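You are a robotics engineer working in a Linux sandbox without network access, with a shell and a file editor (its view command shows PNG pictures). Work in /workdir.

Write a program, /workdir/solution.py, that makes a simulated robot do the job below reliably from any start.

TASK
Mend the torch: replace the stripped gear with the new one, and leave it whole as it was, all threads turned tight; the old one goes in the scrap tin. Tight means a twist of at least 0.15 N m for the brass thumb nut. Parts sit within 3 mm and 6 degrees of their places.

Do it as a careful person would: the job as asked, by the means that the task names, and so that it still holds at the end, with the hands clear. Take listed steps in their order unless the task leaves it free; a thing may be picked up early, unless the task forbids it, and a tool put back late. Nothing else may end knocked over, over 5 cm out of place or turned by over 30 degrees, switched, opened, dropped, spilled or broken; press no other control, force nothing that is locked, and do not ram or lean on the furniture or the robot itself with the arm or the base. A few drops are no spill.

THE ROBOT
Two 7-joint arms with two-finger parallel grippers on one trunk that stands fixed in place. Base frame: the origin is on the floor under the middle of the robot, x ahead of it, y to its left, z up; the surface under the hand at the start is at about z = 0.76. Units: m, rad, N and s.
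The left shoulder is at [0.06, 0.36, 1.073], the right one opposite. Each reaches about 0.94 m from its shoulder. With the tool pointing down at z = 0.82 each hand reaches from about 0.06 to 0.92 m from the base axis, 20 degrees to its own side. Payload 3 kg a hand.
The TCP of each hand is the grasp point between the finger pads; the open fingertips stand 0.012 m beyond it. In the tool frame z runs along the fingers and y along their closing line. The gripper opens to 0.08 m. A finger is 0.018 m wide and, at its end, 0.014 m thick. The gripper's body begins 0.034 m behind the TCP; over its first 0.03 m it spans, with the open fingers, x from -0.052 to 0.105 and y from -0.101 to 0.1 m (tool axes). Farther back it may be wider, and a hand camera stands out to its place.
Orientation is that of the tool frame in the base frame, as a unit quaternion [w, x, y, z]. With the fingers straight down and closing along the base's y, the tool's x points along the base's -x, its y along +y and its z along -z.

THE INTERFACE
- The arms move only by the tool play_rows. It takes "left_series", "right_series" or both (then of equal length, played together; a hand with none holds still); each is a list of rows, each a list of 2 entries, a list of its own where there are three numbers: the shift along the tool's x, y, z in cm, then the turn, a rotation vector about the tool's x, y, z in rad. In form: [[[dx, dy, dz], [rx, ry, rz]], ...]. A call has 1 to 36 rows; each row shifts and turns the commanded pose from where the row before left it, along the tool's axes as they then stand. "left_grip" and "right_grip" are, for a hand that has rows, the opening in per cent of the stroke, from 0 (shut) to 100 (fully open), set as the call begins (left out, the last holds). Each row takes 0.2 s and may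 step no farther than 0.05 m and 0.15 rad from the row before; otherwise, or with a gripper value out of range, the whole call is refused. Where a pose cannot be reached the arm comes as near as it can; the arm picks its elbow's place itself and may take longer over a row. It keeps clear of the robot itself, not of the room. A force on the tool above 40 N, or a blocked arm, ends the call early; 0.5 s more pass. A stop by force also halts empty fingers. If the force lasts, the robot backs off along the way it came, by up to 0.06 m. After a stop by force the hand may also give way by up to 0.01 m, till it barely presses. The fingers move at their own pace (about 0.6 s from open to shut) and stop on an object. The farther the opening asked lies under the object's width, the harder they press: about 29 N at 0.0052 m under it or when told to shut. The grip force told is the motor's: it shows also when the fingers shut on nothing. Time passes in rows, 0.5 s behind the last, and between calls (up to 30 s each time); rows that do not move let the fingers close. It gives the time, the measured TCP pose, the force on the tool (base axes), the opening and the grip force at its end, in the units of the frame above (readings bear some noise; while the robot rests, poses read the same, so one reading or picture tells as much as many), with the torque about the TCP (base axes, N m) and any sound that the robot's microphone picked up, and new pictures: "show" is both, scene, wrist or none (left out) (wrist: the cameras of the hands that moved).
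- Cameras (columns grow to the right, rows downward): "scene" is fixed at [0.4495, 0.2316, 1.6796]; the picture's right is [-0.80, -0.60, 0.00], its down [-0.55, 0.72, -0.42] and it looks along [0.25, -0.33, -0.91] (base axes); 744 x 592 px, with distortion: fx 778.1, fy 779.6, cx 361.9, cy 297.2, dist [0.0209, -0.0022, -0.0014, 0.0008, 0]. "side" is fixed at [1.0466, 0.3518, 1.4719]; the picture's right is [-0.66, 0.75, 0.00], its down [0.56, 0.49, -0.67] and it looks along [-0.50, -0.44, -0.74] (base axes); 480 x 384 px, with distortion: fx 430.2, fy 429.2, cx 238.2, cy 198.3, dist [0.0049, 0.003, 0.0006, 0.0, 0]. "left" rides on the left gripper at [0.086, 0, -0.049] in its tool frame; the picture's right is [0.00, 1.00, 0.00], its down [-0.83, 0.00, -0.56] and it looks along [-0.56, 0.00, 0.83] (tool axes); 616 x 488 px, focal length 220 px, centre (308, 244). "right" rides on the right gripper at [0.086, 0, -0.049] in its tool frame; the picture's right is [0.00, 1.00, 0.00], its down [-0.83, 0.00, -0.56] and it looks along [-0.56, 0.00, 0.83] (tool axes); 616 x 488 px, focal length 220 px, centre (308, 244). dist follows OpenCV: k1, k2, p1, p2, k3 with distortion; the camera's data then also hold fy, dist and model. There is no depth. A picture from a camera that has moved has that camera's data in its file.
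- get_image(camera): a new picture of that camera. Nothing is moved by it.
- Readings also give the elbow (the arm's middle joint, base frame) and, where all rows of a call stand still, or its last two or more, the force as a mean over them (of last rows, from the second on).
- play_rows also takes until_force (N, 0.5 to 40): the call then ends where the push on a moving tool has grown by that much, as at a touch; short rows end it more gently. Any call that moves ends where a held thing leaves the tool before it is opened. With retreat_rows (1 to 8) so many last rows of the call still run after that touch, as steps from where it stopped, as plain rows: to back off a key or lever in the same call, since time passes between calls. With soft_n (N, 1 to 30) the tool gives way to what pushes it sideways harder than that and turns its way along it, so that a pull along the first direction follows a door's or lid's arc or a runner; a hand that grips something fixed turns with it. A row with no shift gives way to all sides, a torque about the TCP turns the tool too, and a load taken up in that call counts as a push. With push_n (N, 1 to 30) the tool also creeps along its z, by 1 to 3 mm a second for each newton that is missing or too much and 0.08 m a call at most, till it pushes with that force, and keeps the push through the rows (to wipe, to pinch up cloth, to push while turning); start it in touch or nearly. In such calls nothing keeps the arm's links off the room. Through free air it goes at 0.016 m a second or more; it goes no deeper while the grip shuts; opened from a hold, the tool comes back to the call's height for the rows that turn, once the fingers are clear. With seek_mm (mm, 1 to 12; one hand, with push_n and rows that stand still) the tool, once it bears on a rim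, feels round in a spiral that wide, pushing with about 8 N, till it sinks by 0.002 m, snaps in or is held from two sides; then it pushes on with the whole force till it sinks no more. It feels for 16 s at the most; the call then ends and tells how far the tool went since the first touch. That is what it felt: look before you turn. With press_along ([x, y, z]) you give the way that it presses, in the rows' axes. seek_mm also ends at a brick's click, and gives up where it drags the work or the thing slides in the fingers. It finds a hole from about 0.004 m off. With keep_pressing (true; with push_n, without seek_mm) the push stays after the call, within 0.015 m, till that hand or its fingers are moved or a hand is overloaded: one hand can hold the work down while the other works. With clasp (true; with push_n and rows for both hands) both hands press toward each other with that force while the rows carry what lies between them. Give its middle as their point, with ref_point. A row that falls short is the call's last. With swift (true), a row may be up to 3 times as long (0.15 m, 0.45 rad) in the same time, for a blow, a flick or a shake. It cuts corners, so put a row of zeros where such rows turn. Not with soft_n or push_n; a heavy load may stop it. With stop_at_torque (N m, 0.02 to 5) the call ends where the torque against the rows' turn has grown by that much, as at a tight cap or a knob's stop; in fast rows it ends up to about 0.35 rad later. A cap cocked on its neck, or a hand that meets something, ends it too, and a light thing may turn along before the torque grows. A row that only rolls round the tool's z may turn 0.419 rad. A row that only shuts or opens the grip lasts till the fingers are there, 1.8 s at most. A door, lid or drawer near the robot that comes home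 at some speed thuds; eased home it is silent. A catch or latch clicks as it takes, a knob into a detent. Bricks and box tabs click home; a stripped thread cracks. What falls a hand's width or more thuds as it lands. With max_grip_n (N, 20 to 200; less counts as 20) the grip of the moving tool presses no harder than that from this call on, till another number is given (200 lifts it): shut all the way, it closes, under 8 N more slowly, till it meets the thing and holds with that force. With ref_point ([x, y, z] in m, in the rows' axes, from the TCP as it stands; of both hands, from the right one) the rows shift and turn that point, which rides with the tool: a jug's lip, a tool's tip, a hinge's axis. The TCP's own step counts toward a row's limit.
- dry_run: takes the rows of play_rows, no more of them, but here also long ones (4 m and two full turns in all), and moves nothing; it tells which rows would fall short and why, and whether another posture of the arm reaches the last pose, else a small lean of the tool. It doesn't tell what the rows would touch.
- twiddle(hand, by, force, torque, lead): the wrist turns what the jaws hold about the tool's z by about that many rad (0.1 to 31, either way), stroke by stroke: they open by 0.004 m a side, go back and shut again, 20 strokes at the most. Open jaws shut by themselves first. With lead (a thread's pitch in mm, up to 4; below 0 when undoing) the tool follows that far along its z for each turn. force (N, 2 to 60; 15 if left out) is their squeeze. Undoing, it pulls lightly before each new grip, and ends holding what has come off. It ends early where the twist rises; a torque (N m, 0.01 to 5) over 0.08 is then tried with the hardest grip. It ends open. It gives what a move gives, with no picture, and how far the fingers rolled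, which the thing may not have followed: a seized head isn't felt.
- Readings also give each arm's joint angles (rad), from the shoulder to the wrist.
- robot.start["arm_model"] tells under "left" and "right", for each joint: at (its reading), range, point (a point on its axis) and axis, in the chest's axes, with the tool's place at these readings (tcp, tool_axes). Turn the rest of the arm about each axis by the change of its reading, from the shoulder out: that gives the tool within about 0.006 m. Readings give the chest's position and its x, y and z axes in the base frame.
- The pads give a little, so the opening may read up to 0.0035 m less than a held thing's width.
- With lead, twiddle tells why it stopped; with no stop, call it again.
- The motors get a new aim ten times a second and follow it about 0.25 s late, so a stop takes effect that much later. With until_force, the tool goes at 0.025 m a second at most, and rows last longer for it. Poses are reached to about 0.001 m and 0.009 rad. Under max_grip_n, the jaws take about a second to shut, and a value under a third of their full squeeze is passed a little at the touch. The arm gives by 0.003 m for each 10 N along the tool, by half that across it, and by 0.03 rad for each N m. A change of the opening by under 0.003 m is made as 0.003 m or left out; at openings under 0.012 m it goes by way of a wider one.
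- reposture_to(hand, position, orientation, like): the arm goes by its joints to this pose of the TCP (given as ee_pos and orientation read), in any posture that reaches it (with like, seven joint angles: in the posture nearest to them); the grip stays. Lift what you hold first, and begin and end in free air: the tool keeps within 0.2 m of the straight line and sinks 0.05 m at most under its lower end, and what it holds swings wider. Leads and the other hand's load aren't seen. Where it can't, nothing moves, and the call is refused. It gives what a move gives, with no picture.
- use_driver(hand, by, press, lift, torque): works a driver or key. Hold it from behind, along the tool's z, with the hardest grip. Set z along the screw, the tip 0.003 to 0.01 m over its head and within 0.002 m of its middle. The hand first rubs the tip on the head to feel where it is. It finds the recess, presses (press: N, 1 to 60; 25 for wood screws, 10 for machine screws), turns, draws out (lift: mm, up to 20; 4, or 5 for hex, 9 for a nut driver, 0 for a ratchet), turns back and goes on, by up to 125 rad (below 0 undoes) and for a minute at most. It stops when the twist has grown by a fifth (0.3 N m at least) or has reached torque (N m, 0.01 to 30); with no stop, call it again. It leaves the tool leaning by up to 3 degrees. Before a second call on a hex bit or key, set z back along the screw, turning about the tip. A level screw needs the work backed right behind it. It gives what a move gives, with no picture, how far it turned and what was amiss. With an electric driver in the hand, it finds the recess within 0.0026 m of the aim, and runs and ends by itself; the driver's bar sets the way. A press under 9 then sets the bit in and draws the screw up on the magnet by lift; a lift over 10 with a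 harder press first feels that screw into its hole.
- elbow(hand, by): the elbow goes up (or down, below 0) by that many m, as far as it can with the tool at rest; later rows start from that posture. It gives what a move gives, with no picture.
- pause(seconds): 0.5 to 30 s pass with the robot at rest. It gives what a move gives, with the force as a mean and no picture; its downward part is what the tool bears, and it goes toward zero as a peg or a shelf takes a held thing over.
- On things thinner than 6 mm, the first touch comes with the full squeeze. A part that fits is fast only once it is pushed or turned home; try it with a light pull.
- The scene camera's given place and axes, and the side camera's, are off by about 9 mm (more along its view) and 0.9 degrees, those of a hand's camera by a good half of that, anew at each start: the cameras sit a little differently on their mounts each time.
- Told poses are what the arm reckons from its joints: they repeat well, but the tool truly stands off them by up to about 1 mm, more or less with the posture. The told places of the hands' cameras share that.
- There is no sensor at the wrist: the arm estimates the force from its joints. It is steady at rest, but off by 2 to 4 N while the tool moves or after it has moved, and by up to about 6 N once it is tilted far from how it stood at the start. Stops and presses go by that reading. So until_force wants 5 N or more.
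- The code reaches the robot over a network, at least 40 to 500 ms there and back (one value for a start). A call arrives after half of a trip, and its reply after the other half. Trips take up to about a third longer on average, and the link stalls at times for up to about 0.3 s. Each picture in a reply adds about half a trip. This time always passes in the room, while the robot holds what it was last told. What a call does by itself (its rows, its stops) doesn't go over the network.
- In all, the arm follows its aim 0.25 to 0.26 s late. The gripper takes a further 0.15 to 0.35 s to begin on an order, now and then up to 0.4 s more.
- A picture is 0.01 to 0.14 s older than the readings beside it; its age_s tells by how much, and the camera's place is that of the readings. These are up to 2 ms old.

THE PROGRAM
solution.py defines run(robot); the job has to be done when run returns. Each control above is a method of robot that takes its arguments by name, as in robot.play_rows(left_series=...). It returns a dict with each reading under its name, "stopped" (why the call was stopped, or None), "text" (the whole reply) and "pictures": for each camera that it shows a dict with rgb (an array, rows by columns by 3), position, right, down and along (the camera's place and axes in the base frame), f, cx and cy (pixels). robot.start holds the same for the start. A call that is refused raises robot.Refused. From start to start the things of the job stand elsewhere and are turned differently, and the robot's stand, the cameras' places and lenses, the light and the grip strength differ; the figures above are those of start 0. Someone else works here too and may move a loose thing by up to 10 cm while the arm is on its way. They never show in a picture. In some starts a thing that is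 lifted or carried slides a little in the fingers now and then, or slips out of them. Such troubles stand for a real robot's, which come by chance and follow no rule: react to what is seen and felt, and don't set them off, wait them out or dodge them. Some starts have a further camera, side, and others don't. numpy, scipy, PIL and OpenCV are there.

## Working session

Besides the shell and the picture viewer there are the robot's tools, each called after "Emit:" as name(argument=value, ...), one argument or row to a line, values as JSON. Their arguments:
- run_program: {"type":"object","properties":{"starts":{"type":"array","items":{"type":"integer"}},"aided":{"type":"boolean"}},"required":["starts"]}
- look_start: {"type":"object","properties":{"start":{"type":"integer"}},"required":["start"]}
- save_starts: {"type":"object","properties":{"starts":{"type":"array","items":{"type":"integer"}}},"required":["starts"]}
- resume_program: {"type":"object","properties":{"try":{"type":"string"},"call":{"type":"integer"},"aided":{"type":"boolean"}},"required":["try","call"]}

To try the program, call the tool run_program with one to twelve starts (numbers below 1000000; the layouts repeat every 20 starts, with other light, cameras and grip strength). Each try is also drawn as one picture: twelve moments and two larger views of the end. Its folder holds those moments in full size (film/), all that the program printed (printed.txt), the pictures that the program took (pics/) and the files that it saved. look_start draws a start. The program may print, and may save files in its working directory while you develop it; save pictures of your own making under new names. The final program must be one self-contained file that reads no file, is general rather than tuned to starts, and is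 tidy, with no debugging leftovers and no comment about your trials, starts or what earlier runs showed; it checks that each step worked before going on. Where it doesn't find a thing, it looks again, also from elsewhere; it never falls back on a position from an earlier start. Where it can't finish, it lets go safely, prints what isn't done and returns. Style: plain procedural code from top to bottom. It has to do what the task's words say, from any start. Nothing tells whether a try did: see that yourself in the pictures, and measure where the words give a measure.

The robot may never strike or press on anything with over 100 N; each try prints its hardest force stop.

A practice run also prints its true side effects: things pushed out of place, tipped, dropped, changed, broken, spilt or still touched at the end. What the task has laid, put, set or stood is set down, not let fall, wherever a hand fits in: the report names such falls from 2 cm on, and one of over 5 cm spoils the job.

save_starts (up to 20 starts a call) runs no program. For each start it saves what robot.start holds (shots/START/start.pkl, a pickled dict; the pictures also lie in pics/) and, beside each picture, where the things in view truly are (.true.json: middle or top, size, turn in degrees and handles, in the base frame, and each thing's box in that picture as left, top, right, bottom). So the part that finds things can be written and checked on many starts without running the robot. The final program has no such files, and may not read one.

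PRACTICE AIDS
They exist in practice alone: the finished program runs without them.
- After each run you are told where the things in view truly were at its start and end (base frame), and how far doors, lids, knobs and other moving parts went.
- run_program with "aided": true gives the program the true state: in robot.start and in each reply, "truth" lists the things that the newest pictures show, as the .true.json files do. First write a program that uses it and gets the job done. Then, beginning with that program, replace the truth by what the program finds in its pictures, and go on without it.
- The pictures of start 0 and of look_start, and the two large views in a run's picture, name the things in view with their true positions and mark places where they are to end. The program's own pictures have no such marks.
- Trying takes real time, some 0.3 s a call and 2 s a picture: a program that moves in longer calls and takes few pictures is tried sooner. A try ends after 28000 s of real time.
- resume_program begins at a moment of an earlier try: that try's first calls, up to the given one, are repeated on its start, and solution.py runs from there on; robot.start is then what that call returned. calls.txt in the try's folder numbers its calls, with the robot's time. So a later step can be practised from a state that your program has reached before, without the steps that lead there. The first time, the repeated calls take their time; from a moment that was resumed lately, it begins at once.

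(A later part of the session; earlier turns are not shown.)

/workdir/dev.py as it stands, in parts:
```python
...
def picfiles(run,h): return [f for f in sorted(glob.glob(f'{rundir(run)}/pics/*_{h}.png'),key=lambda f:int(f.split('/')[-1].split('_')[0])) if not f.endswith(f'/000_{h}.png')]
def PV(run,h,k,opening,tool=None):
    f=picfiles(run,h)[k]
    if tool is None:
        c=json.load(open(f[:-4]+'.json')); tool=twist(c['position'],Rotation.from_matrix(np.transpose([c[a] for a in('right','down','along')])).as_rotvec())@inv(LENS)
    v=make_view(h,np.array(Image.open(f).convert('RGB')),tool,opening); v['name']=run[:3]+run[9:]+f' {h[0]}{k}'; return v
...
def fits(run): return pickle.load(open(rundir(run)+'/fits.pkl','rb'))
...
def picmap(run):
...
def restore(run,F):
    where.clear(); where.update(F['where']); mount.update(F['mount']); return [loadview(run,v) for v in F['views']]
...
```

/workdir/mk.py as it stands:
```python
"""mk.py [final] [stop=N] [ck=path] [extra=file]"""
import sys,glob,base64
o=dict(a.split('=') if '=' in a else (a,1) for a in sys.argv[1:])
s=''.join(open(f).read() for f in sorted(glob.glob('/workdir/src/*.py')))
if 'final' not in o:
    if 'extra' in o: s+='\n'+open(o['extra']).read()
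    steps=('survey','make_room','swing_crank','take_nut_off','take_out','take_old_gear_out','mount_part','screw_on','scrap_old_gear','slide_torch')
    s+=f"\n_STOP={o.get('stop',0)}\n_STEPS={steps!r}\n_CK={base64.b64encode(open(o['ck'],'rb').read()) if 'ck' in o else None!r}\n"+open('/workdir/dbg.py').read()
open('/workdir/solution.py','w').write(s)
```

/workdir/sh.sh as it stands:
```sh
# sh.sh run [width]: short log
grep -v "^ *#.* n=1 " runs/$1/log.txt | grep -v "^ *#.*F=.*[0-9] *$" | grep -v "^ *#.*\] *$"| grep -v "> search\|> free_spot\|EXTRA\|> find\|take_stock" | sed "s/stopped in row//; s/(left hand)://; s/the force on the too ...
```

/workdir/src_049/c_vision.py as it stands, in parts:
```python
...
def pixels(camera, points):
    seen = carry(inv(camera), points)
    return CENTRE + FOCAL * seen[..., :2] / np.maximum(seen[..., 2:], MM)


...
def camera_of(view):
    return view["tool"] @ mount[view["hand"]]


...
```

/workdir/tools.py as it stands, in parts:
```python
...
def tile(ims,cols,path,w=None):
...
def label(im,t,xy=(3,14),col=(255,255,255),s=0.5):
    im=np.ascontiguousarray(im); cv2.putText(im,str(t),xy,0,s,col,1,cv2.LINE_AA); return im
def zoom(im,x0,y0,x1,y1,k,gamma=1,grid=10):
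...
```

```bash
cd /workdir; cat src/h_steps.py src/i_run.py
```

```text
# ---------------------------------------------------------------- work at the torch

# Stops on a part's way in, in mm: height over its seat, and shift toward the tail that keeps it off the head's flange.
STATIONS = {"old gear": [(60, 0)], "new gear": [(60, 0), (20, 0)], "bridge": [(42, 0), (14, 0)],
            "cover": [(65, 2.5), (34, 2.5), (20, 0)], "head nut": [(30, 0), (11, 0)], "tail nut": [(30, 0), (11, 0)]}
THREAD, PITCH, FREE_TURNS = 0.0062, 0.001, 5.7
NUDGE = 0.1
# Pressed down with this many newtons, the torch stays put on the table until a nut bears well over 0.15 N m.
PRESS = 20


def follow_torch(view, pivot="body", turn=0.0):
    """Follows small shifts of the torch while the hand works at it. It may also have turned about a pivot.
    Tells whether it was seen."""
    names = sorted(torch, key=lambda name: name != pivot)
    slack = [0.003, 0.003, 0.001, 0.004, 0.004, 0.03 + abs(turn)]
    pose, share = fit([view], [name for name in names if name != "crank"], where[pivot] @ frame(yaw=turn / 2), slack,
                      (16, 10, 6, 3, 2))
    if share > FAIR:
        relocate(names, pose)
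    return share > FAIR


def slide_torch(place, slack):
    """Slides the whole torch over the table by its head nut."""
    for _ in range(4):
        if displacement(place) < slack:
            return
        if grasp("left", "head nut", -yaw_of(where["head nut"])):
            change = level(place) @ inv(level(where["body"]))
            move("left", change @ tool["left"], step=0.004)
            relocate(torch, change @ where["body"])
            release("left", "head nut")
            find("left", "body")


def make_room():
    """Brings the new gear and the torch to where the left hand can work, and gives that place of the torch."""
    place = best_torch_place()
    future = place @ SHAPES["body"]
    for _ in range(6):
        if handy("new gear") and (displacement(place) < 0.006 or gap(bulk(["new gear"]), future) > 0.015):
            break
        bring_near("new gear", where["new gear"], [future])
    slide_torch(place, 0.006)
    return place


def swing_crank(goal):
    """Turns the crank by its hub until it is seen to stand at the angle goal against the torch."""
    for _ in range(6):
        travel("left", raised(grip_on("crank", where["crank"]), HOVER), opening=opening_for("crank"))
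        find("left", "body")
        view = look("left")
        pose, share = max((fit([view], ["crank"], where["crank"] @ frame(yaw=turn), [0.002] * 3 + [0.01, 0.01, 0.3])
                           for turn in np.arange(42) * 0.15), key=lambda result: result[1])
        angle = wrap(yaw_of(pose if share > FAIR else where["crank"]) - yaw_of(where["body"]))
        where["crank"] = seat_of("crank") @ frame(yaw=angle)
        if abs(angle - goal) < (0.2 if goal else 0.04):
            return
        if grasp("left", "crank"):
            roll("left", goal - angle, 0.08)
            where["crank"] = where["crank"] @ frame(yaw=goal - angle)
            release("left", "crank")
    raise Stuck("the crank would not turn")


def stroke_limits(nut):
    """The least and greatest heading between which the left hand can turn freely over a nut."""
    seat, blocks = seat_of(nut), obstacles(torch + [nut])
    yaws = middle_heading("left", seat) + np.arange(-2.3, 2.31, 0.1)
    rooms = np.array([room("left", grip_on(nut, seat, yaw - yaw_of(seat)), blocks) for yaw in yaws])
    changes = np.flatnonzero(np.diff(np.r_[0, rooms > SCANT, 0]))
    first, after = max(changes.reshape(-1, 2), key=lambda run: run[1] - run[0], default=(0, 0))
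    if after - first < 4:
        raise Stuck(f"there is no room to turn the {nut}")
    return yaws[first], yaws[after - 1]


def leeway(nut, way):
    """How far the left hand can still turn a nut that way round (1: undoing, -1: doing up)."""
    return way * (stroke_limits(nut)[int(way > 0)] - heading("left", tool["left"]))


def nut_seat(nut, yaw, rise):
    return SEATS[nut] @ frame(z=rise, yaw=yaw - yaw_of(where["body"]))


def grip_nut(nut, way):
    """Grips a nut on its stud for a full stroke that way round."""
    if not any(grasp("left", nut, stroke_limits(nut)[int(way < 0)] - yaw_of(where[nut])) for _ in range(4)):
        raise Stuck(f"the {nut} could not be gripped")


def regrip(nut, way, rise=0.0):
    """Opens round a nut that stands rise over its seat and grips it afresh for a full stroke that way round."""
    yaw = stroke_limits(nut)[int(way < 0)]
    set_fingers("left", opening_for(nut))
    roll("left", yaw - heading("left", tool["left"]), rise=0.024)
    where[nut] = where["body"] @ nut_seat(nut, yaw, rise)
    if follow_torch(look("left")):
        move("left", grip_on(nut, where[nut]), step=0.005)
        if shut_on("left", nut):
            return
        release("left", nut)
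    grip_nut(nut, way)


def turn_nut(angle, **options):
    """Makes one stroke and gives the turns made."""
    start = heading("left", tool["left"])
    roll("left", angle, **options)
    return abs(heading("left", tool["left"]) - start) / (2 * np.pi)


def drags_torch(nut, way, nudges, **options):
    """Turns the gripped nut in small steps and tells whether the torch comes along."""
    start = yaw_of(where["body"])
    for _ in range(nudges):
        if leeway(nut, way) < NUDGE:
            regrip(nut, way)
        roll("left", way * NUDGE, **options)
        if not follow_torch(look("left"), nut, way * NUDGE):
            regrip(nut, way)
        if way * wrap(yaw_of(where["body"]) - start) > 0.6 * NUDGE:
            return True
    return False


def comes_off(nut):
    """Lifts the gripped nut a little and sees whether the torch stays on the table."""
    grip = tool["left"]
    move("left", raised(grip, 0.005), step=0.002)
    rest = [name for name in torch if name != nut]
    pose, share = fit([look("left")], rest, where["body"], [0.003, 0.003, 0.005, 0.03, 0.03, 0.03])
    if share > FAIR and ((pose - where["body"]) @ SEATS[nut])[2, 3] < 0.002:
        return True
    move("left", grip, step=0.002)
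    return False


def loosen(nut):
    """Turns the gripped nut briskly off its seat, with the torch pressed to the table, until it turns on its own."""
    for push in (8, 15, 22):
        roll("left", min(0.78, leeway(nut, 1)), push_n=push)
        regrip(nut, 1)
        if not drags_torch(nut, 1, 4):
            return
        regrip(nut, 1)
    raise Stuck(f"the {nut} would not come loose")


def unscrew(nut):
    """Undoes a nut stroke by stroke and lifts it off."""
    grip_nut(nut, 1)
    loosen(nut)
    turns = 0.17
    while turns < 12:
        turns += turn_nut(leeway(nut, 1))
        if turns > THREAD / PITCH + 0.3 and comes_off(nut):
            where[nut] = where["body"] @ nut_seat(nut, heading("left", tool["left"]), THREAD + 0.005)
            return lift("left", nut)
        regrip(nut, 1, min(turns * PITCH, THREAD))
    raise Stuck(f"the {nut} would not come off")


def insert(name, seat):
    """Lowers the held part to seat, a pose in the torch, looking on the way. Tells whether it got there."""
    def aim(height, shift=0, aside=0):
        return where["body"] @ frame(shift * MM, aside * MM, height * MM) @ seat @ inv(held["left"][name])

    for attempt in range(6):
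        # The cover hides most of the torch, which after a miss is therefore looked for from beside it.
        lookout = 130 * np.sign(inv(where["body"])[1, 3]) if name == "cover" and attempt else 0
        if travel("left", aim(*STATIONS[name][0], lookout)) and not still_held("left", look("left")):
            return False
        if not (follow_torch(look("left")) if name == "cover" and not attempt else find("left", "body")):
            continue
        for station in STATIONS[name]:
            feel("left", aim(*station))
            view = look("left")
            follow_torch(view)
            if not still_held("left", view):
                return False
        feel("left", aim(*STATIONS[name][-1]))
        feel("left", aim(-1.5))
        if not still_held("left", look("left")):
            return False
        if (where[name] - where["body"] @ seat)[2, 3] < 0.002:
            return True
        move("left", raised(tool["left"], (aim(*STATIONS[name][0]) - tool["left"])[2, 3]), step=0.005)
    raise Stuck(f"the {name} would not go in")


def mount_part(name):
    """Puts a part from the table into its place in the torch, and sees that it sits there."""
    names = with_riders(name)
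    slack = [0.0001, 0.0001, 0.003, 0.01, 0.01, 0.001] if name in ROUND else [0.003, 0.003, 0.003, 0.05, 0.05, 0.1]
    for _ in range(6):
        pick(name)
        if not insert(name, SEATS[name]):
            continue
        release("left", name)
        torch.extend(names)
        find("left", "body")
        seat = seat_of(name)
        pose, share = fit([look("left")], [name], seat, slack)
        if share < FAIR:
            detach(names)
            find("left", name, dropped=True)
        elif distance(pose, seat) < 0.0035 and pose[2, 2] > np.cos(0.09):
            return relocate(names, seat)
        else:
            relocate(names, pose)
    raise Stuck(f"the {name} does not sit in its place")


def tighten(nut):
    """Runs the gripped nut down until the torch turns with it, and twists it on with the torch pressed to the table.
    Tells whether it is tight, which shows in that the torch can be turned back by it."""
    turns = 0.0
    while turns < FREE_TURNS - 0.02:
        stroke = min(leeway(nut, -1), 2 * np.pi * (FREE_TURNS - turns))
        turns += turn_nut(-stroke, push_n=10) if turns < 0.7 else turn_nut(-stroke)
        regrip(nut, -1, THREAD - turns * PITCH)
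    for _ in range(3):
        if not drags_torch(nut, -1, 90):
            break
        drags = 0
        for _ in range(3):
            drags += drags_torch(nut, -1, 8, push_n=PRESS)
            if drags == 2:
                break
            regrip(nut, -1)
        regrip(nut, 1)
        if drags_torch(nut, 1, 5):
            release("left", nut)
            return True
    release("left", nut)
    return False


def screw_on(nut):
    for _ in range(4):
        pick(nut)
        if insert(nut, nut_seat(nut, stroke_limits(nut)[1], THREAD)):
            torch.append(nut)
            held["left"] = {}
            if tighten(nut):
                return
            unscrew(nut)
    raise Stuck(f"the {nut} would not come tight")


# ---------------------------------------------------------------- the old gear

def tin_goal(hand, turn, lean):
    """The room that a hand with this grip has in the tin, and the old gear's pose there."""
    middle = where["tin"][:2, 3]
    goal = frame(*middle + 0.006 * unit(shoulder(hand)[:2] - middle), TABLE + 0.004)
    spare, yaw = best_grip(hand, "old gear", goal, lean, ignored=["tin"])
    return spare, goal @ frame(yaw=yaw - turn)


def put_in_tin(hand, turn, lean):
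    """Lays the held old gear in the tin if the hand reaches there. Tells whether the gear is seen in it."""
    gear = "old gear"
    for _ in range(4):
        spare, goal = tin_goal(hand, turn, lean)
        if spare < -0.004 or not held[hand]:
            break
        travel(hand, raised(goal @ inv(held[hand][gear]), HOVER))
        if still_held(hand, look(hand)) and find(hand, "tin") and set_down(hand, gear, tin_goal(hand, turn, lean)[1]):
            relocate([gear], level(where[gear], TABLE + 0.004))
            if fit([look(hand)], [gear], where[gear], resting(gear, goal))[1] < FAIR:
                find(hand, gear, dropped=True)
    return not held[hand] and in_tin(gear)


def take_old_gear_out():
    """Takes the old gear straight to the tin if the left hand reaches that far. Tells whether it is there."""
    pick("old gear")
    if tin_goal("left", 0, 0)[0] > SCANT and put_in_tin("left", 0, 0):
        return True
    park("old gear", where["tin"], room_needed("old gear"))
    return False


def scrap_old_gear():
    """Takes the old gear from the table to the tin, with whichever hand can."""
    for _ in range(6):
        ways = [(min(spare, tin_goal(hand, turn, lean)[0], 0.008) - 0.005 * abs(lean), turn, hand, lean)
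                for spare, turn, hand, lean in ways_to_grip("old gear")]
        spare, turn, hand, lean = max(ways, key=lambda way: way[0])
        if spare < -0.004:
            bring_near("old gear", where["tin"])
        elif grasp(hand, "old gear", turn, lean) and lift(hand, "old gear"):
            if put_in_tin(hand, turn, lean):
                return
            if held[hand]:
                lay_aside(hand, "old gear", where["old gear"], turn, lean)
    raise Stuck("the old gear is not in the tin")


# ---------------------------------------------------------------- the job

def room_needed(name):
    """The space that the hand will need at the torch and at the other parts while this one lies on the table.
    The old gear also keeps off the torch, which drifts while its nuts are done up."""
    poses = work_poses(where["body"])[:2]
    for part in {"new gear", "bridge"} - {name, *torch}:
        poses.append(grip_on(part, where[part], best_grip("left", part, where[part])[1]))
    drift = [where["body"] @ box(None, -160, 108, -54, 54, 0, 50)[2][None]] if name == "old gear" else []
    return [pose @ HAND for pose in poses] + drift


def later_spots():
    """The space that the cover, the bridge and the old gear will take up on the table."""
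    now, parts = dict(where), list(torch)
    for nut in NUTS:
        relocate([nut], NOWHERE)
    for name, near in (("cover", "body"), ("bridge", "body"), ("old gear", "tin")):
        relocate(with_riders(name), free_spot("left", name, where[near], kept_free=room_needed(name))[1])
        torch.remove(name)
    taken = bulk(["cover", "crank", "bridge", "old gear"])
    where.update(now)
    torch[:] = parts
    return taken


def take_nut_off(nut):
    unscrew(nut)
    park(nut, where[nut], [later_spots()])


def take_out(name):
    spot = free_spot("left", name, where["body"], kept_free=room_needed(name))[1]
    take_stock("left", overlook("left", spot[1, 3]))
    park(name, where["body"], room_needed(name))


def let_go():
    """Sets down whatever is still held and takes the hands clear."""
    for hand in SIDE:
        for name in list(held[hand])[:1]:
            with suppress(Stuck, state["robot"].Refused):
                lay_aside(hand, name, where[name])
        held[hand] = {}
        set_fingers(hand, min(max(width(hand) + 0.008, 0.019), 0.08))
        travel(hand, RESTS[hand])


def run(robot):
    state["robot"] = robot
    note(robot.start)
    to_do = ["open the torch", "change the gear", "close the torch", "scrap the old gear", "put the torch back"]
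    try:
        survey()
        home = where["body"]
        place = make_room()

        swing_crank(SWING)
        take_nut_off("tail nut")
        slide_torch(place, 0.008)
        take_nut_off("head nut")
        take_out("cover")
        take_out("bridge")
        to_do.remove("open the torch")

        if take_old_gear_out():
            to_do.remove("scrap the old gear")
        mount_part("new gear")
        to_do.remove("change the gear")

        mount_part("bridge")
        mount_part("cover")
        swing_crank(SWING)
        screw_on("head nut")
        slide_torch(place, 0.008)
        screw_on("tail nut")
        slide_torch(place, 0.015)
        swing_crank(0)
        to_do.remove("close the torch")

        if "scrap the old gear" in to_do:
            scrap_old_gear()
            to_do.remove("scrap the old gear")
        slide_torch(home, 0.015)
        print("Done.")
    except (Stuck, robot.Refused) as trouble:
        print(f"Stopped: {trouble}. Not done: {', '.join(to_do)}.")
    let_go()
```

```bash
cd /workdir; bash sh.sh 050_start219 | grep -n "DROP\|drop" ; bash sh.sh 050_start219 | awk '/DROP new gear/{f=1} f' | head -120
```

```text
171:DROP cover (785.4 265.9 834.7 y-92.2) w 0.0
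172:#221 [429] l n=17 (785.7 270.7 889.7 y-92.3) F=[-0.1, -1.4, 0.0] w=0.0 q=[ 0.2 0.8 -0.1 1.4 0.1 1. -1.5] STOP: dropped 
214:DROP bridge (766.4 232.5 832.7 y-121.4) w 0.0
215:#251 [482] l n=16 (766.4 232.6 854.0 y-121.5) F=[0.3, -0.5, 1.1] w=0.0 q=[ 0.2 0.8 -0. 1.5 0. 0.9 -1.9] STOP: dropped 
276:DROP old gear (784.6 275.7 832.6 y-92.3) w 0.0
277:#290 [554] l n=12 (784.8 275.5 854.1 y-92.1) F=[-0.6, 1.3, 1.3] w=0.0 q=[ 0.1 0.8 -0. 1.4 0. 0.9 -1.5] STOP: dropped 
313:DROP new gear (769.5 117.5 831.8 y-65.2) w 0.0
314:#318 [600] l n=18 (768.9 117.7 854.2 y-64.9) F=[-0.2, 0.2, -0.9] w=0.0 q=[ 0.4 0.9 -0.1 1.3 0.1 1. -0.8] STOP: dropped 
DROP new gear (769.5 117.5 831.8 y-65.2) w 0.0
#318 [600] l n=18 (768.9 117.7 854.2 y-64.9) F=[-0.2, 0.2, -0.9] w=0.0 q=[ 0.4 0.9 -0.1 1.3 0.1 1. -0.8] STOP: dropped 
look@319 held new gear err [-33.8 -42.5 82.8] tilt 137 w=0.0
< search_fallen [(805.5 165.6 761.3 y-64.8 T20), 0.5688] 12s
< search [(847.9 17.7 760.0 y-65.2), 0.5385] 6s
< search [(807.1 166.0 760.0 y-65.2), 0.6552] 4s
< search [(869.2 32.6 760.0 y-65.2), 0.5385] 7s
< search [(869.6 156.8 760.0 y-65.2), 0.4688] 5s
< search [(847.8 22.0 760.0 y-65.2), 0.5128] 4s
< search [(871.6 139.3 760.0 y-65.2), 0.4359] 3s
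< find False 67s
< insert False 73s
> pick new gear
> bring_near new gear (807.1 166.0 760.0 y-65.2)
> drag_out new gear
< drag_out False 0s
< free_spot [0.0100, (756.9 -0.5 760.0 y-90.0)] 1s
> grasp left new gear 5.7596 -0.3000
fit@338 new gear q=0.47 (805.9 166.5 760.0 y-65.2) err [ 2.9 6.5 11. ] tilt 137
< find True 1s
#340 [667] l n=8 uf (805.7 163.0 797.9 y-95.1 T17) F=[0.6, -1.0, -1.1] w=0.0241 STOP: 6 TOUCH
fit@344 bridge q=0.17 (726.8 128.0 757.1 y179.1) err [-2.2 9. -2.9] -0.9
fit@344 new gear q=0.33 (808.0 166.9 760.0 y-65.2) err [ 0. 9.9 10. ] tilt 137
fit@345 bridge q=1.00 (728.4 118.7 759.8 y179.6) err [-0.6 -0.3 -0.2] -0.4
< find True 1s
< grasp False 12s
> bring_near new gear (805.9 166.5 760.0 y-65.2)
> drag_out new gear
< drag_out False 0s
< free_spot [0.0100, (756.9 -0.5 760.0 y-90.0)] 1s
> grasp left new gear 2.6180 0.3000
fit@347 new gear q=0.32 (812.1 170.7 760.0 y-65.2) err [ 4.1 13.7 10. ] tilt 137
< search_fallen [(809.0 171.2 759.6 y-76.2 T47), 0.5018] 12s
< search [(809.5 166.7 760.0 y-65.2), 0.5000] 4s
< search [(847.0 23.2 760.0 y-65.2), 0.5200] 4s
< search [(825.5 148.8 760.0 y-65.2), 0.4667] 4s
< search [(868.4 140.0 760.0 y-65.2), 0.4444] 4s
< search [(847.5 9.8 760.0 y-65.2), 0.4595] 4s
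< search [(808.3 164.0 760.0 y-65.2), 0.4800] 3s
< find False 62s
< grasp False 67s
> bring_near new gear (847.0 23.2 760.0 y-65.2)
> drag_out new gear
< drag_out False 0s
< free_spot [0.0100, (756.9 -0.5 760.0 y-60.0)] 1s
> grasp left new gear 0.7854 0.3000
fit@365 new gear q=0.18 (866.9 19.2 760.0 y-65.2) err [ 58.9 -137.8 10. ] tilt 137
< search_fallen [(876.6 58.5 758.9 y-65.6 T10), 0.6853] 10s
< find False 11s
< grasp False 15s
> bring_near new gear (876.6 58.5 758.9 y-65.6 T10)
> drag_out new gear
> best_touch new gear
< best_touch [-0.0062, left, (868.9 58.5 791.7 y-0.0 T140)] 0s
> best_drag left new gear (868.9 58.5 791.7 y-0.0 T140)
< best_drag [0.0029, (-52.5 -90.9 0.0 y0.0)] 0s
fit@371 new gear q=0.00 (876.6 58.5 758.9 y-65.6 T10) err [ 68.6 -98.5 8.9] tilt 137
< search_fallen [(916.2 57.5 869.6 y-66.3 T13), 0.3370] 11s
< search [(847.4 23.1 760.0 y-65.6), 0.5349] 4s
< search [(867.0 136.4 760.0 y-65.6), 0.4857] 4s
< search [(848.5 -65.8 760.0 y-65.6), 0.5250] 5s
< search [(826.7 145.9 760.0 y-65.6), 0.5312] 4s
< search [(848.5 -69.3 760.0 y-65.6), 0.5833] 4s
< search [(821.6 154.8 760.0 y-65.6), 0.4324] 4s
< find False 66s
< drag_out True 75s
> bring_near new gear (848.5 -69.3 760.0 y-65.6)
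> drag_out new gear
< drag_out False 0s
< free_spot [0.0100, (756.9 -0.5 760.0 y-60.0)] 2s
> grasp right new gear 1.0472 0.3000
fit@391 new gear q=0.21 (870.1 -70.0 760.0 y-65.6) err [ 62.1 -227. 10. ] tilt 137
< search_fallen [(832.7 -54.9 768.8 y-66.3 T12), 0.5239] 11s
< search [(851.3 -86.2 760.0 y-65.6), 0.5556] 4s
< search [(848.7 3.2 760.0 y-65.6), 0.5714] 5s
< search [(850.9 -33.8 760.0 y-65.6), 0.4524] 3s
< search [(852.3 -73.2 760.0 y-65.6), 0.5000] 4s
< search [(847.7 -28.5 760.0 y-65.6), 0.4872] 4s
< search [(852.1 -62.7 760.0 y-65.6), 0.5641] 4s
< find False 63s
< grasp False 74s
> bring_near new gear (848.7 3.2 760.0 y-65.6)
> drag_out new gear
< drag_out False 0s
< free_spot [0.0100, (756.9 -0.5 760.0 y-60.0)] 1s
> grasp left new gear 4.4506 -0.6000
fit@411 new gear q=0.24 (848.8 3.8 760.0 y-65.6) err [ 40.8 -153.2 10. ] tilt 137
< search_fallen [(908.0 2.4 787.4 y-66.0 T10), 0.3087] 10s
< search [(848.7 -32.8 760.0 y-65.6), 0.5349] 4s
< search [(868.4 40.5 760.0 y-65.6), 0.5667] 5s
< search [(847.0 -1.8 760.0 y-65.6), 0.5366] 4s
< search [(864.4 138.8 760.0 y-65.6), 0.5294] 4s
< search [(847.7 -79.9 760.0 y-65.6), 0.4722] 3s
< search [(849.0 -11.2 760.0 y-65.6), 0.5385] 4s
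< find False 67s
< grasp False 76s
> bring_near new gear (868.4 40.5 760.0 y-65.6)
> drag_out new gear
> best_touch new gear
< best_touch [-0.0037, left, (860.6 40.5 791.4 y-0.0 T140)] 0s
> best_drag left new gear (860.6 40.5 791.4 y-0.0 T140)
< best_drag [0.0041, (-31.8 -31.8 0.0 y0.0)] 1s
fit@430 new gear q=0.13 (874.1 7.8 760.0 y-65.6) err [ 66.1 -149.2 10. ] tilt 137
< search_fallen [(910.1 35.9 837.5 y-65.6), 0.3687] 13s
< search [(847.9 5.4 760.0 y-65.6), 0.5116] 4s
< search [(825.6 145.4 760.0 y-65.6), 0.5714] 5s
< search [(846.6 22.5 760.0 y-65.6), 0.5366] 4s
< search [(828.0 149.6 760.0 y-65.6), 0.6429] 5s
< search [(868.6 -8.4 760.0 y-65.6), 0.5714] 4s
< search [(869.7 33.6 760.0 y-65.6), 0.4524] 4s
< find False 73s
< drag_out True 82s
> bring_near new gear (828.0 149.6 760.0 y-65.6)
> drag_out new gear
> best_touch new gear
< best_touch [-0.0027, left, (828.0 149.6 790.0 y-165.0 T180)] 0s
> best_drag left new gear (828.0 149.6 790.0 y-165.0 T180)
< best_drag [0.0035, (-75.0 0.0 0.0 y0.0)] 1s
fit@448 new gear q=0.45 (828.2 147.2 760.0 y-65.6) err [20.2 -9.8 10. ] tilt 137
< find True 1s
```

```bash
cd /workdir; ls runs/050_start219 runs/050_start219/film; cat x4.py
```

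```text
runs/050_start219:
calls.txt
ck1.pkl
ck2.pkl
ck3.pkl
ck4.pkl
ck5.pkl
ck6.pkl
ck7.pkl
ck8.pkl
ck9.pkl
film
film.png
fits.pkl
log.txt
pics
printed.txt
solution.py

runs/050_start219/film:
00_0s.png
01_43s.png
02_92s.png
03_139s.png
04_194s.png
05_273s.png
06_423s.png
07_584s.png
08_781s.png
09_928s.png
10_1095s.png
11_1230s.png
# dev: force one drop in the first carry of each step
_X={'n':None,'rng':None,'k':0}
_play0=play
def play(hand,rows,opening=None,**o):
    if held[hand] and opening is None and _X['n'] is not None and not o.get('show') and 'push_n' not in o:
        if len(rows)<=_X['n']: _X['n']-=len(rows)
        else:
            k=_X['n']; _X['n']=None; name=list(held[hand])[0]
            s=_play0(hand,rows[:k],None,**o) if k else None
            _play0(hand,[STILL],width(hand)+.008); _play0(hand,[STILL]*2,0)
            _D['calls']+=2+(k+35)//36-(len(rows)+35)//36
            _X['drop']=name; _log('DROP',name,_pp(where[name]),'w',width(hand))
            print(f"drop {name} z{1e3*(where[name][2,3]-TABLE):.0f} at {np.round(1e3*(inv(where['body'])@where[name])[:2,3])}",end=' ')
            return 'dropped'
    return _play0(hand,rows,opening,**o)
_sf0=search_fallen
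def search_fallen(hand,names):
    p,s=_sf0(hand,names)
    print(f"-> q{s:.2f} z{1e3*(footing(p)[2,3]-TABLE):.0f} T{np.degrees(np.arccos(np.clip(p[2,2],-1,1))):.0f};",end=' ')
    return p,s
def _armed(f,lo,hi):
    def g(*a):
        if _X['rng'] is None: _X['rng']=np.random.default_rng(int(abs(where['body'][0,3])*1e6))
        _X['n']=int(_X['rng'].integers(lo,hi)) if not(a and a[0] in NUTS and _X['rng'].random()<NUTSKIP) else None
        try: return f(*a)
        finally: _X['n']=None
    return g
NUTSKIP=.7
take_nut_off=_armed(take_nut_off,3,20); take_out=_armed(take_out,6,24); take_old_gear_out=_armed(take_old_gear_out,6,24); mount_part=_armed(mount_part,12,40)
```

```bash
cd /workdir; cat src/c_vision.py; cat dev.py
```

```text
# ---------------------------------------------------------------- fitting a model's edges to pictures

FOCAL, CENTRE = 220.4, np.array([307.5, 243.5])
OPPONENT = np.array([[0.3, 0.3, 0.3], [1, -1, 0], [0, 1, -1]], np.float32)
LENS = frame(0.086, 0, -0.0486) @ twist(turn=(0, -0.5972, 0)) @ frame(yaw=np.pi / 2)

where = {}
mount = {"left": LENS, "right": LENS}


def pixels(camera, points):
    seen = carry(inv(camera), points)
    return CENTRE + FOCAL * seen[..., :2] / np.maximum(seen[..., 2:], MM)


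def rays_through(camera, spots):
    return np.c_[(spots - CENTRE) / FOCAL, np.ones(len(spots))] @ camera[:3, :3].T


def sample(image, spots):
    spots = spots.astype(np.float32)
    return cv2.remap(image, spots[..., 0], spots[..., 1], cv2.INTER_CUBIC, borderMode=cv2.BORDER_REPLICATE)


def make_view(hand, rgb, tool, opening):
    image = cv2.GaussianBlur(rgb.astype(np.float32), (0, 0), 0.6) @ OPPONENT.T
    return {"hand": hand, "rgb": rgb, "image": image, "tool": tool, "opening": opening}


def camera_of(view):
    return view["tool"] @ mount[view["hand"]]


def finger_solids(opening):
    half = opening / MM / 2
    finger = [box(None, -9.5, 9.5, half, half + 14.5, -6, 12.3), box(None, -11, 11, half + 7, half + 20, -34, -4),
              box(None, -11, 11, half + 7, half + 26, -34, -12)]
    return finger + placed(frame(yaw=np.pi), finger)


def scenery(view, poses):
    """The solids of the given things and of the hand that took the view, and the owner of each."""
    solids = placed(view["tool"], finger_solids(view["opening"]) + [box(None, -34, 34, -102, 102, -100, -33)])
    owners = ["hand"] * len(solids)
    for name, pose in poses.items():
        solids += placed(pose, STANDING_NUT if name in NUTS and posture(pose) is ON_RIM else SOLIDS[name])
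        owners += [name] * len(SOLIDS[name])
    return solids, np.array(owners)


def across(camera, points, ways):
    spots = pixels(camera, points)
    along = unit(pixels(camera, points + ways * 0.1 * MM) - spots)
    return spots, np.c_[along[:, 1], -along[:, 0]]


def visible_edges(view, names, poses):
    """Edge points of the named things that part two colours in this view, with the colour step across each."""
    camera = camera_of(view)
    eye = camera[:3, 3]
    solids, owners = scenery(view, poses)
    spacing = max(4 * distance(poses[names[0]], camera) / FOCAL, 1.5 * MM)
    pieces = {index: outline(solids[index], eye, spacing) for index in np.flatnonzero(np.isin(owners, names))}
    source = np.concatenate([np.full(len(piece[0]), index) for index, piece in pieces.items()])
    points, ways = (np.vstack(column) for column in zip(*pieces.values()))
    spots, normals = across(camera, points, ways)
    probes = spots + np.array([-2.0, -0.5, 0.5, 2.0])[:, None, None] * normals
    first = cast(solids, eye, rays_through(camera, probes.reshape(-1, 2)))[0].reshape(4, -1)
    palette = np.array([COLOURS.get(solid[0], (np.nan,) * 3) for solid in solids] + [COLOURS["floor"]]) @ OPPONENT.T
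    colour = palette[first]
    step = colour[2] - colour[1]
    keep = (colour[0] == colour[1]).all(1) & (colour[2] == colour[3]).all(1) & (np.linalg.norm(step, axis=1) > 35)
    keep &= (first[1:3] == source).any(0) & (cast(solids, eye, points - eye)[1] > 0.99)
    keep &= (abs(spots - CENTRE) < CENTRE - 4).all(1)
    return points[keep], normals[keep], step[keep], source[keep]


def find_edges(image, spots, normals, steps, reach):
    """How far along its normal each expected colour step lies, and how clear it is (0: not there)."""
    stride = 0.5 if reach < 8 else 1.0
    offsets = np.arange(-reach - 2 * stride, reach + 2.1 * stride, stride)
    profile = sample(image, spots[:, None] + normals[:, None] * offsets[:, None])
    slope, offsets = (profile[:, 2:] - profile[:, :-2]) / (2 * stride), offsets[2:-2]
    size = np.linalg.norm(steps, axis=1)[:, None]
    strength = np.linalg.norm(slope, axis=2)
    match = np.where(size > 0, np.einsum("nsc,nc->ns", slope, unit(steps)), strength)
    before, peak, after = match[:, :-2], match[:, 1:-1], match[:, 2:]
    clarity = np.minimum(peak / np.maximum(0.25 * size, 20), 1) * (peak / (strength[:, 1:-1] + 1e-6)) ** 2
    clarity *= (peak >= before) & (peak > after) & (clarity > 0.2)
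    best = np.arange(len(spots)), np.argmax(clarity * np.exp(-0.5 * (offsets / reach) ** 2), axis=1)
    fine = (after - before)[best] / np.maximum((2 * peak - before - after)[best], 1e-6)
    return offsets[best[1]] + np.clip(fine, -1, 1) * stride / 2, clarity[best]


def adjust(pose, prior, slack, sightings, scale):
    """The pose that best lays the sighted edge points on their edges and stays within slack of the prior."""
    def misses(trial):
        return np.concatenate([((pixels(camera, carry(trial, points)) - found) * normals).sum(1)
                               for camera, points, found, normals, _ in sightings])

    clarity = np.concatenate([sighting[4] for sighting in sightings])
    for _ in range(4):
        miss = misses(pose)
        slopes = np.array([misses(pose @ twist(*nudge.reshape(2, 3))) - miss for nudge in np.eye(6) * 1e-5]) / 1e-5
        weight = clarity / (1 + (miss / scale) ** 2) / max(1, scale) ** 2
        hold = 1 / np.asarray(slack) ** 2
        change = np.linalg.solve((slopes * weight) @ slopes.T + np.diag(hold),
                                 -(slopes * weight) @ miss - hold * untwist(inv(prior) @ pose))
        pose = pose @ twist(change[:3], change[3:])
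    return pose, np.mean((abs(misses(pose)) < max(1.5, 2.25 * scale)) & (clarity > 0))


def fit(views, names, guess, slack, reaches=(12, 6, 3, 2)):
    """Fits things that move as one; guess is the pose of the first. Gives its pose and the share of edges found."""
    riders = {name: inv(where[names[0]]) @ where[name] for name in names[1:]}
    nearest = min(distance(camera_of(view), guess) for view in views)
    pose, share = guess, 0.0
    for reach in np.maximum(reaches, TOOTH * FOCAL / nearest if "gear" in names[0] else 0):
        poses = {**where, names[0]: pose, **{name: pose @ offset for name, offset in riders.items()}}
        sightings = []
        for view in views:
            points, normals, steps, _ = visible_edges(view, names, poses)
            if len(points) >= 10:
                spots = pixels(camera_of(view), points)
                offsets, clarity = find_edges(view["image"], spots, normals, steps, reach)
                found = spots + normals * offsets[:, None]
                sightings.append((camera_of(view), carry(inv(pose), points), found, normals, clarity))
        if not sightings:
            return guess, 0.0
        pose, share = adjust(pose, guess, slack, sightings, reach / 3)
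    return pose, share
import sys,glob,os,pickle,time,json; sys.path.insert(0,'/workdir')
for f in sorted(glob.glob('/workdir/src/*.py')): exec(compile(open(f).read(),f,'exec'))
from tools import tile,label,zoom,start,truth
from PIL import Image
np.set_printoptions(precision=2,suppress=True,linewidth=200)
def rundir(r): return sorted(glob.glob(f'/workdir/runs/{r}'))[-1]
def picfiles(run,h): return [f for f in sorted(glob.glob(f'{rundir(run)}/pics/*_{h}.png'),key=lambda f:int(f.split('/')[-1].split('_')[0])) if not f.endswith(f'/000_{h}.png')]
def PV(run,h,k,opening,tool=None):
    f=picfiles(run,h)[k]
    if tool is None:
        c=json.load(open(f[:-4]+'.json')); tool=twist(c['position'],Rotation.from_matrix(np.transpose([c[a] for a in('right','down','along')])).as_rotvec())@inv(LENS)
    v=make_view(h,np.array(Image.open(f).convert('RGB')),tool,opening); v['name']=run[:3]+run[9:]+f' {h[0]}{k}'; return v
def drawfit(v,names,k=3,pad=25,box_=None,poses=None):
    P,n,st,src=visible_edges(v,names,poses or where); uv=pixels(camera_of(v),P)
    if len(P)==0: return v['rgb'].copy()
    o,c=find_edges(v['image'],uv,n,st,3)
    x0,y0=np.maximum(uv.min(0)-pad,0).astype(int); x1,y1=np.minimum(uv.max(0)+pad,[616,488]).astype(int)
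    if box_: x0,y0,x1,y1=box_
    z=zoom(v['rgb'],x0,y0,x1,y1,k,.8,0)
    for (a,b),oo,cc in zip(uv,o,c): cv2.circle(z,(int((a-x0+.5)*k),int((b-y0+.5)*k)),1,(0,255,0) if cc>0 and abs(oo)<1.5 else (255,0,255),-1)
    return label(z,v.get('name',''),col=(0,255,255))
def fits(run): return pickle.load(open(rundir(run)+'/fits.pkl','rb'))
_maps={}
def picmap(run):
    if run not in _maps:
        fs=sorted([f for f in glob.glob(f'{rundir(run)}/pics/*.png') if f.endswith(('left.png','right.png')) and not f.split('/')[-1].startswith('000')],key=lambda f:int(f.split('/')[-1].split('_')[0]))
        import re
        L=[(int(n),int(k)) for n,k in re.findall(r'#(\d+) \[\d+\] . n=(\d+)',open(rundir(run)+'/log.txt').read())]
        cov={c for n,k in L for c in range(n-(k+35)//36+1,n+1)}; first=min(cov)
        looks=[c for c in range(first,max(cov)+3) if c not in cov]
        if first>2:
            looks=[c for c in looks if c<=max(max(cov),max(F['views'][-1]['call'] for F in fits(run)))]; fs=fs[-len(looks):]
        _maps[run]=dict(zip(looks,fs))
    return _maps[run]
def loadview(run,v):
    f=v.get('file') and rundir(run)+'/'+v['file'] or picmap(run)[v['call']]
    w=make_view(v['hand'],np.array(Image.open(f).convert('RGB')),v['tool'],v['opening']); w['name']=f"{run[:3]}s{run[9:]}@{v['call']}"; w['truth']=v['truth']; w['call']=v['call']; w['file']=f
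    return w
def restore(run,F):
    where.clear(); where.update(F['where']); mount.update(F['mount']); return [loadview(run,v) for v in F['views']]
def posed(names,pose): return {**where,**{n:pose@inv(where[names[0]])@where[n] for n in names}}
```

```bash
cd /workdir; cat dbg.py; ls runs/050_start219/pics | sed -n '1,3p;200,215p'; grep -n "" runs/050_start219/calls.txt | sed -n '318,345p' | cut -c1-120
```

```text
# ================= dev only
import pickle as _pk, time as _time, sys as _sys, base64 as _b64
np.set_printoptions(precision=1,suppress=True,linewidth=220)
_D={'calls':0,'fits':[],'depth':0,'t0':_time.time(),'log':open('log.txt','w'),'truth':None,'quiet':0}
def _log(*a):
    print('  '*_D['depth']+' '.join(str(x) for x in a),file=_D['log'],flush=True)
def _pp(T): return f"({T[0,3]*1e3:.1f} {T[1,3]*1e3:.1f} {T[2,3]*1e3:.1f} y{np.degrees(yaw_of(T)):.1f}{'' if T[2,2]>.99 else ' T%.0f'%np.degrees(np.arccos(np.clip(T[2,2],-1,1)))})"
def _short(x):
    if isinstance(x,np.ndarray): return _pp(x) if x.shape==(4,4) else (str(x*1e3) if x.size<8 else 'arr')
    if isinstance(x,(float,np.floating)): return '%.4f'%x
    if isinstance(x,dict): return 'view'
    if isinstance(x,(list,tuple)): return '['+', '.join(_short(y) for y in x[:5])+']'
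    return str(x)
_play=play
def play(hand,rows,opening=None,**o):
    _D['calls']+=(len(rows)+35)//36; s=_play(hand,rows,opening,**o); r=state['reply']
    if r.get('truth'): _D['truth']=r['truth']
    _x=[l[:200] for l in r['text'].split('\n') if l and not l.startswith(('clock','left_','right_','chest','stopped','truth'))]+[k for k in r if not k.startswith(('clock','left_','right_','chest','stopped','truth','text','pictures'))]
    for l in _x:
        _k=''.join(c for c in l if not c.isdigit())[:40]; _D.setdefault('seen',{}); _D['seen'][_k]=_D['seen'].get(_k,0)+1
        if _D['seen'][_k]<4: _log('EXTRA',_D['calls'],l)
    if not o.get('show') or s:
        _log(f"#{_D['calls']} [{r['clock']:.0f}] {hand[0]} n={len(rows)} {'' if opening is None else opening} {o or ''} {_pp(tool[hand]@DOWN)} F={r[hand+'_ft_force']} Tz={r[hand+'_ft_torque'][2]} w={r[hand+'_grip_width']} g={r[hand+'_grasp_force']}"+(f" q={np.round(r[hand+'_joint angles'],1)}" if len(rows)>9 else ''),'STOP: '+str(s) if s else '',[l for l in r['text'].split('\n') if 'sound' in l or 'short' in l] or '')
    return s
_sweep=sweep
def sweep(hand,t):
    _D['calls']+=1; _sweep(hand,t); r=state['reply']
    _log(f"#{_D['calls']} [{r['clock']:.0f}] {hand[0]} n=1 sweep {_pp(tool[hand]@DOWN)} q={np.round(r[hand+'_joint angles'],1)}",'STOP: '+str(r['stopped']) if r['stopped'] else '')
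_look=look
def look(hand):
    v=_look(hand); v['call']=_D['calls']; v['truth']=state['reply'].get('truth')
    _nt=[o for o in v['truth'] or [] if 'thumb' in o['name']]; _bd=[o for o in v['truth'] or [] if 'torch body' in o['name']]
    if _D.get('nutlog') and _bd: _log('nuts',[(round((o['yaw']-_bd[0]['yaw'])%360),round(o['centre'][2]*1e3)) for o in _nt],'body',_bd[0]['yaw'])
    for n in list(held[hand])[:1]: _log(f"look@{v['call']} held {n}",_err(n,where[n],v['truth']),f"w={v['opening']}")
    return v
_TN={'body':'torch body','cover':'torch cover','old gear':'stripped gear','new gear':'new gear','bridge':'bridge','tin':'scrap tin','head nut':'thumb nut','tail nut':'thumb nut'}
def _err(name,pose,tr):
    c=[o for o in tr or [] if name in _TN and _TN[name] in o['name'] and o.get('centre') and o.get('foot_top_z')]
    if not c: return ''
    p=carry(footing(pose),[-.027 if name=='body' else 0,0,0]); o=min(c,key=lambda o:np.hypot(*(p[:2]-o['centre'][:2])))
    e=np.r_[p[:2]-o['centre'][:2],p[2]-o['foot_top_z'][0]]*1e3
    return f"err {e} {'' if name in ROUND else round(np.degrees(wrap(yaw_of(pose)-np.radians(o['yaw']))),1)} tilt {o.get('tilt')}"
_fit=fit
def fit(views,names,guess,slack,*a):
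    pose,share=_fit(views,names,guess,slack,*a)
    if not _D['quiet']:
        _log(f"fit@{views[-1]['call']} {names[0]} q={share:.2f} {_pp(pose)} d={untwist(inv(guess)@pose)*1e3}",_err(names[0],pose,views[-1]['truth']))
        _D['fits'].append(dict(views=[{k:v[k] for k in ('hand','tool','opening','call','truth')} for v in views],names=list(names),guess=guess,slack=slack,a=a,where=dict(where),mount=dict(mount),pose=pose,share=share))
    return pose,share
def _wrap(name,quiet=0,ck=0):
    f=globals()[name]
    def g(*a,**k):
        t=_time.time(); _log('>',name,*map(_short,a)); _D['depth']+=1; _D['quiet']+=quiet
        try: r=f(*a,**k)
        finally: _D['depth']-=1; _D['quiet']-=quiet
        if r is not None or ck: _log('<',name,_short(r),'%.0fs'%(_time.time()-t))
        if ck and _D['depth']==0:
            _D.setdefault('res',[]).append(r); _pk.dump(_D['fits'],open('fits.pkl','wb'))
            _pk.dump(dict(where=where,torch=torch,held=held,mount=mount,lens_offsets=lens_offsets,calls=_D['calls'],res=_D['res'],state={k:v for k,v in state.items() if k not in('robot','reply')}),open(f"ck{len(_D['res'])}.pkl",'wb'))
            _log(f"ck{len(_D['res'])} {name} {a[0] if a and isinstance(a[0],str) else ''} call {_D['calls']} t={state['reply']['clock']:.0f} real={_time.time()-_D['t0']:.0f}")
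            if len(_D['res'])==_STOP: raise SystemExit
        return r
    def h(*a,**k):
        if ck and _D['depth']==0 and _D.get('skip'): return _D['skip'].pop(0)
        return g(*a,**k)
    globals()[name]=h
for _n in ('search','find_furniture','calibrate','search_fallen'): _wrap(_n,quiet=1)
for _n in _STEPS: _wrap(_n,ck=1)
for _n in ('find','grasp','lift','set_down','park','bring_near','pick','unscrew','insert','tighten','comes_off','free_spot','best_torch_place','drags_torch','put_in_tin','turn_over','take_stock','lay_aside','drag_out','best_touch','best_drag'): 
    if _n in globals(): _wrap(_n)
_dt=drags_torch
def drags_torch(*a,**k):
    _D['nutlog']=1
    try: return _dt(*a,**k)
    finally: _D['nutlog']=0
_run=run
def run(robot):
    if _CK:
        c=_pk.loads(_b64.b64decode(_CK)); where.update(c['where']); torch[:]=c['torch']; held.update(c['held']); mount.update(c['mount']); lens_offsets.update(c['lens_offsets']); state.update(c['state'])
        _D['calls']=c['calls']; _D['res']=list(c['res']); _D['skip']=list(c['res'])
    try: _run(robot)
    except SystemExit: pass
    finally: _pk.dump(_D['fits'],open('fits.pkl','wb'))
000_left.json
000_left.png
000_right.json
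395_left.png
397_left.json
397_left.png
400_left.json
400_left.png
402_left.json
402_left.png
404_left.json
404_left.png
406_left.json
406_left.png
408_left.json
408_left.png
410_left.json
410_left.png
413_left.json
318:318 600.2 s play_rows
319:319 601.0 s play_rows
320:320 602.2 s play_rows
321:321 603.1 s play_rows
322:322 603.9 s play_rows
323:323 605.4 s play_rows
324:324 606.2 s play_rows
325:325 616.9 s play_rows
326:326 617.7 s play_rows
327:327 623.0 s play_rows
328:328 623.8 s play_rows
329:329 630.0 s play_rows
330:330 630.8 s play_rows
331:331 637.8 s play_rows
332:332 638.5 s play_rows
333:333 646.4 s play_rows
334:334 647.1 s play_rows
335:335 653.1 s play_rows
336:336 653.9 s play_rows
337:337 663.0 s play_rows
338:338 663.8 s play_rows
339:339 665.0 s play_rows
340:340 666.8 s play_rows
341:341 668.2 s play_rows
342:342 668.9 s play_rows
343:343 670.5 s play_rows
344:344 671.2 s play_rows
345:345 672.1 s play_rows
```

```bash
cd /workdir; cat > t33.py <<'E'
from dev import *
run='050_start219'
Fs=fits(run); F=[f for f in Fs if f['views'][-1]['call']==338][0]
restore(run,F); pm=picmap(run)
print([o for o in F['views'][-1]['truth'] if 'new gear' in o['name']])
ims=[]
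for c in (319,321,323,326,328,338,344,347):
    if c not in pm: print('no',c); continue
    f=pm[c]; h='left' if 'left' in f else 'right'
    v=PV(run,h,picfiles(run,h).index(f),.024)
    u=pixels(camera_of(v),np.array([.803,.160,.775])).astype(int)
    x0,y0=np.clip(u-[60,50],0,[616-120,488-100])
    ims.append(label(zoom(v['rgb'],x0,y0,x0+120,y0+100,3,.8,0),str(c)))
tile(ims,4,'v/a.png',360)
E
OMP_NUM_THREADS=1 python3 t33.py
```

```text
[{'name': 'new gear', 'centre': [0.803, 0.16, 0.771], 'size': [0.036, 0.036, 0.018], 'yaw': -24.0, 'tilt': 137, 'foot_top_z': [0.749, 0.793]}]
no 321
no 323
```

View /workdir/v/a.png

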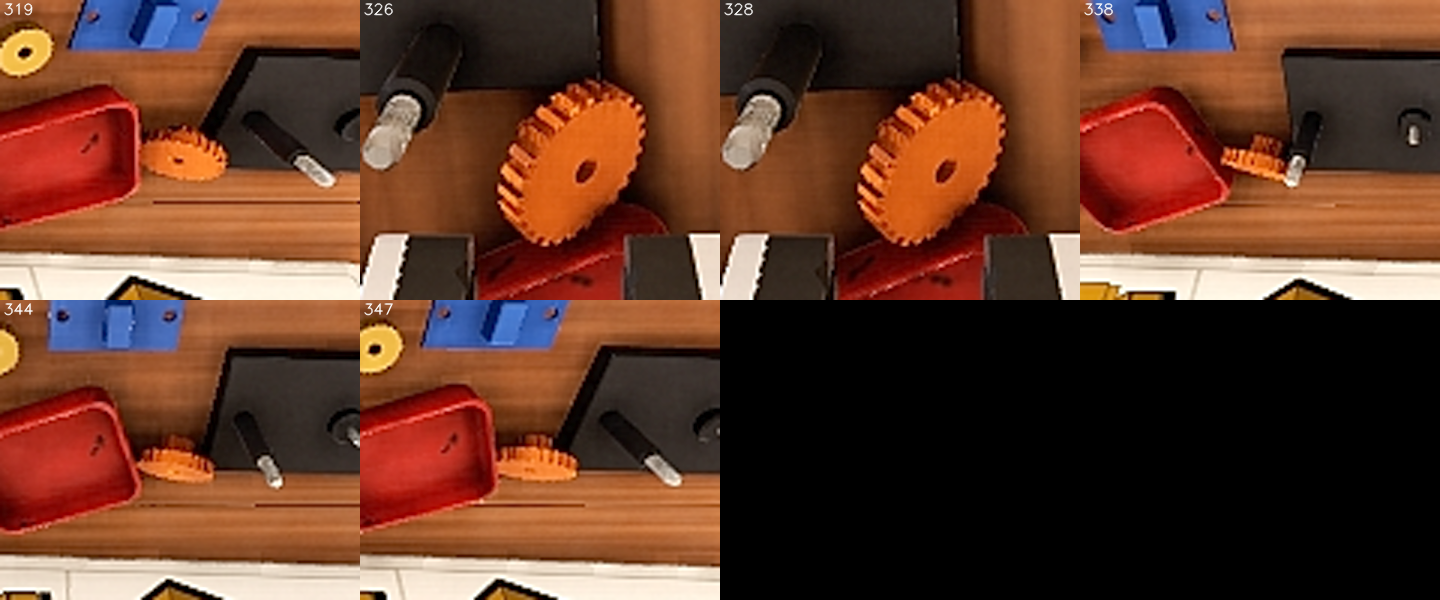

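```bash
cd /workdir; python3 mk.py final; wc solution.py; awk 'length>120' solution.py; python3 -m pyflakes solution.py 2>&1 | head
```

```text
 1647  9438 72634 solution.py
python3.13: No module named pyflakes
```

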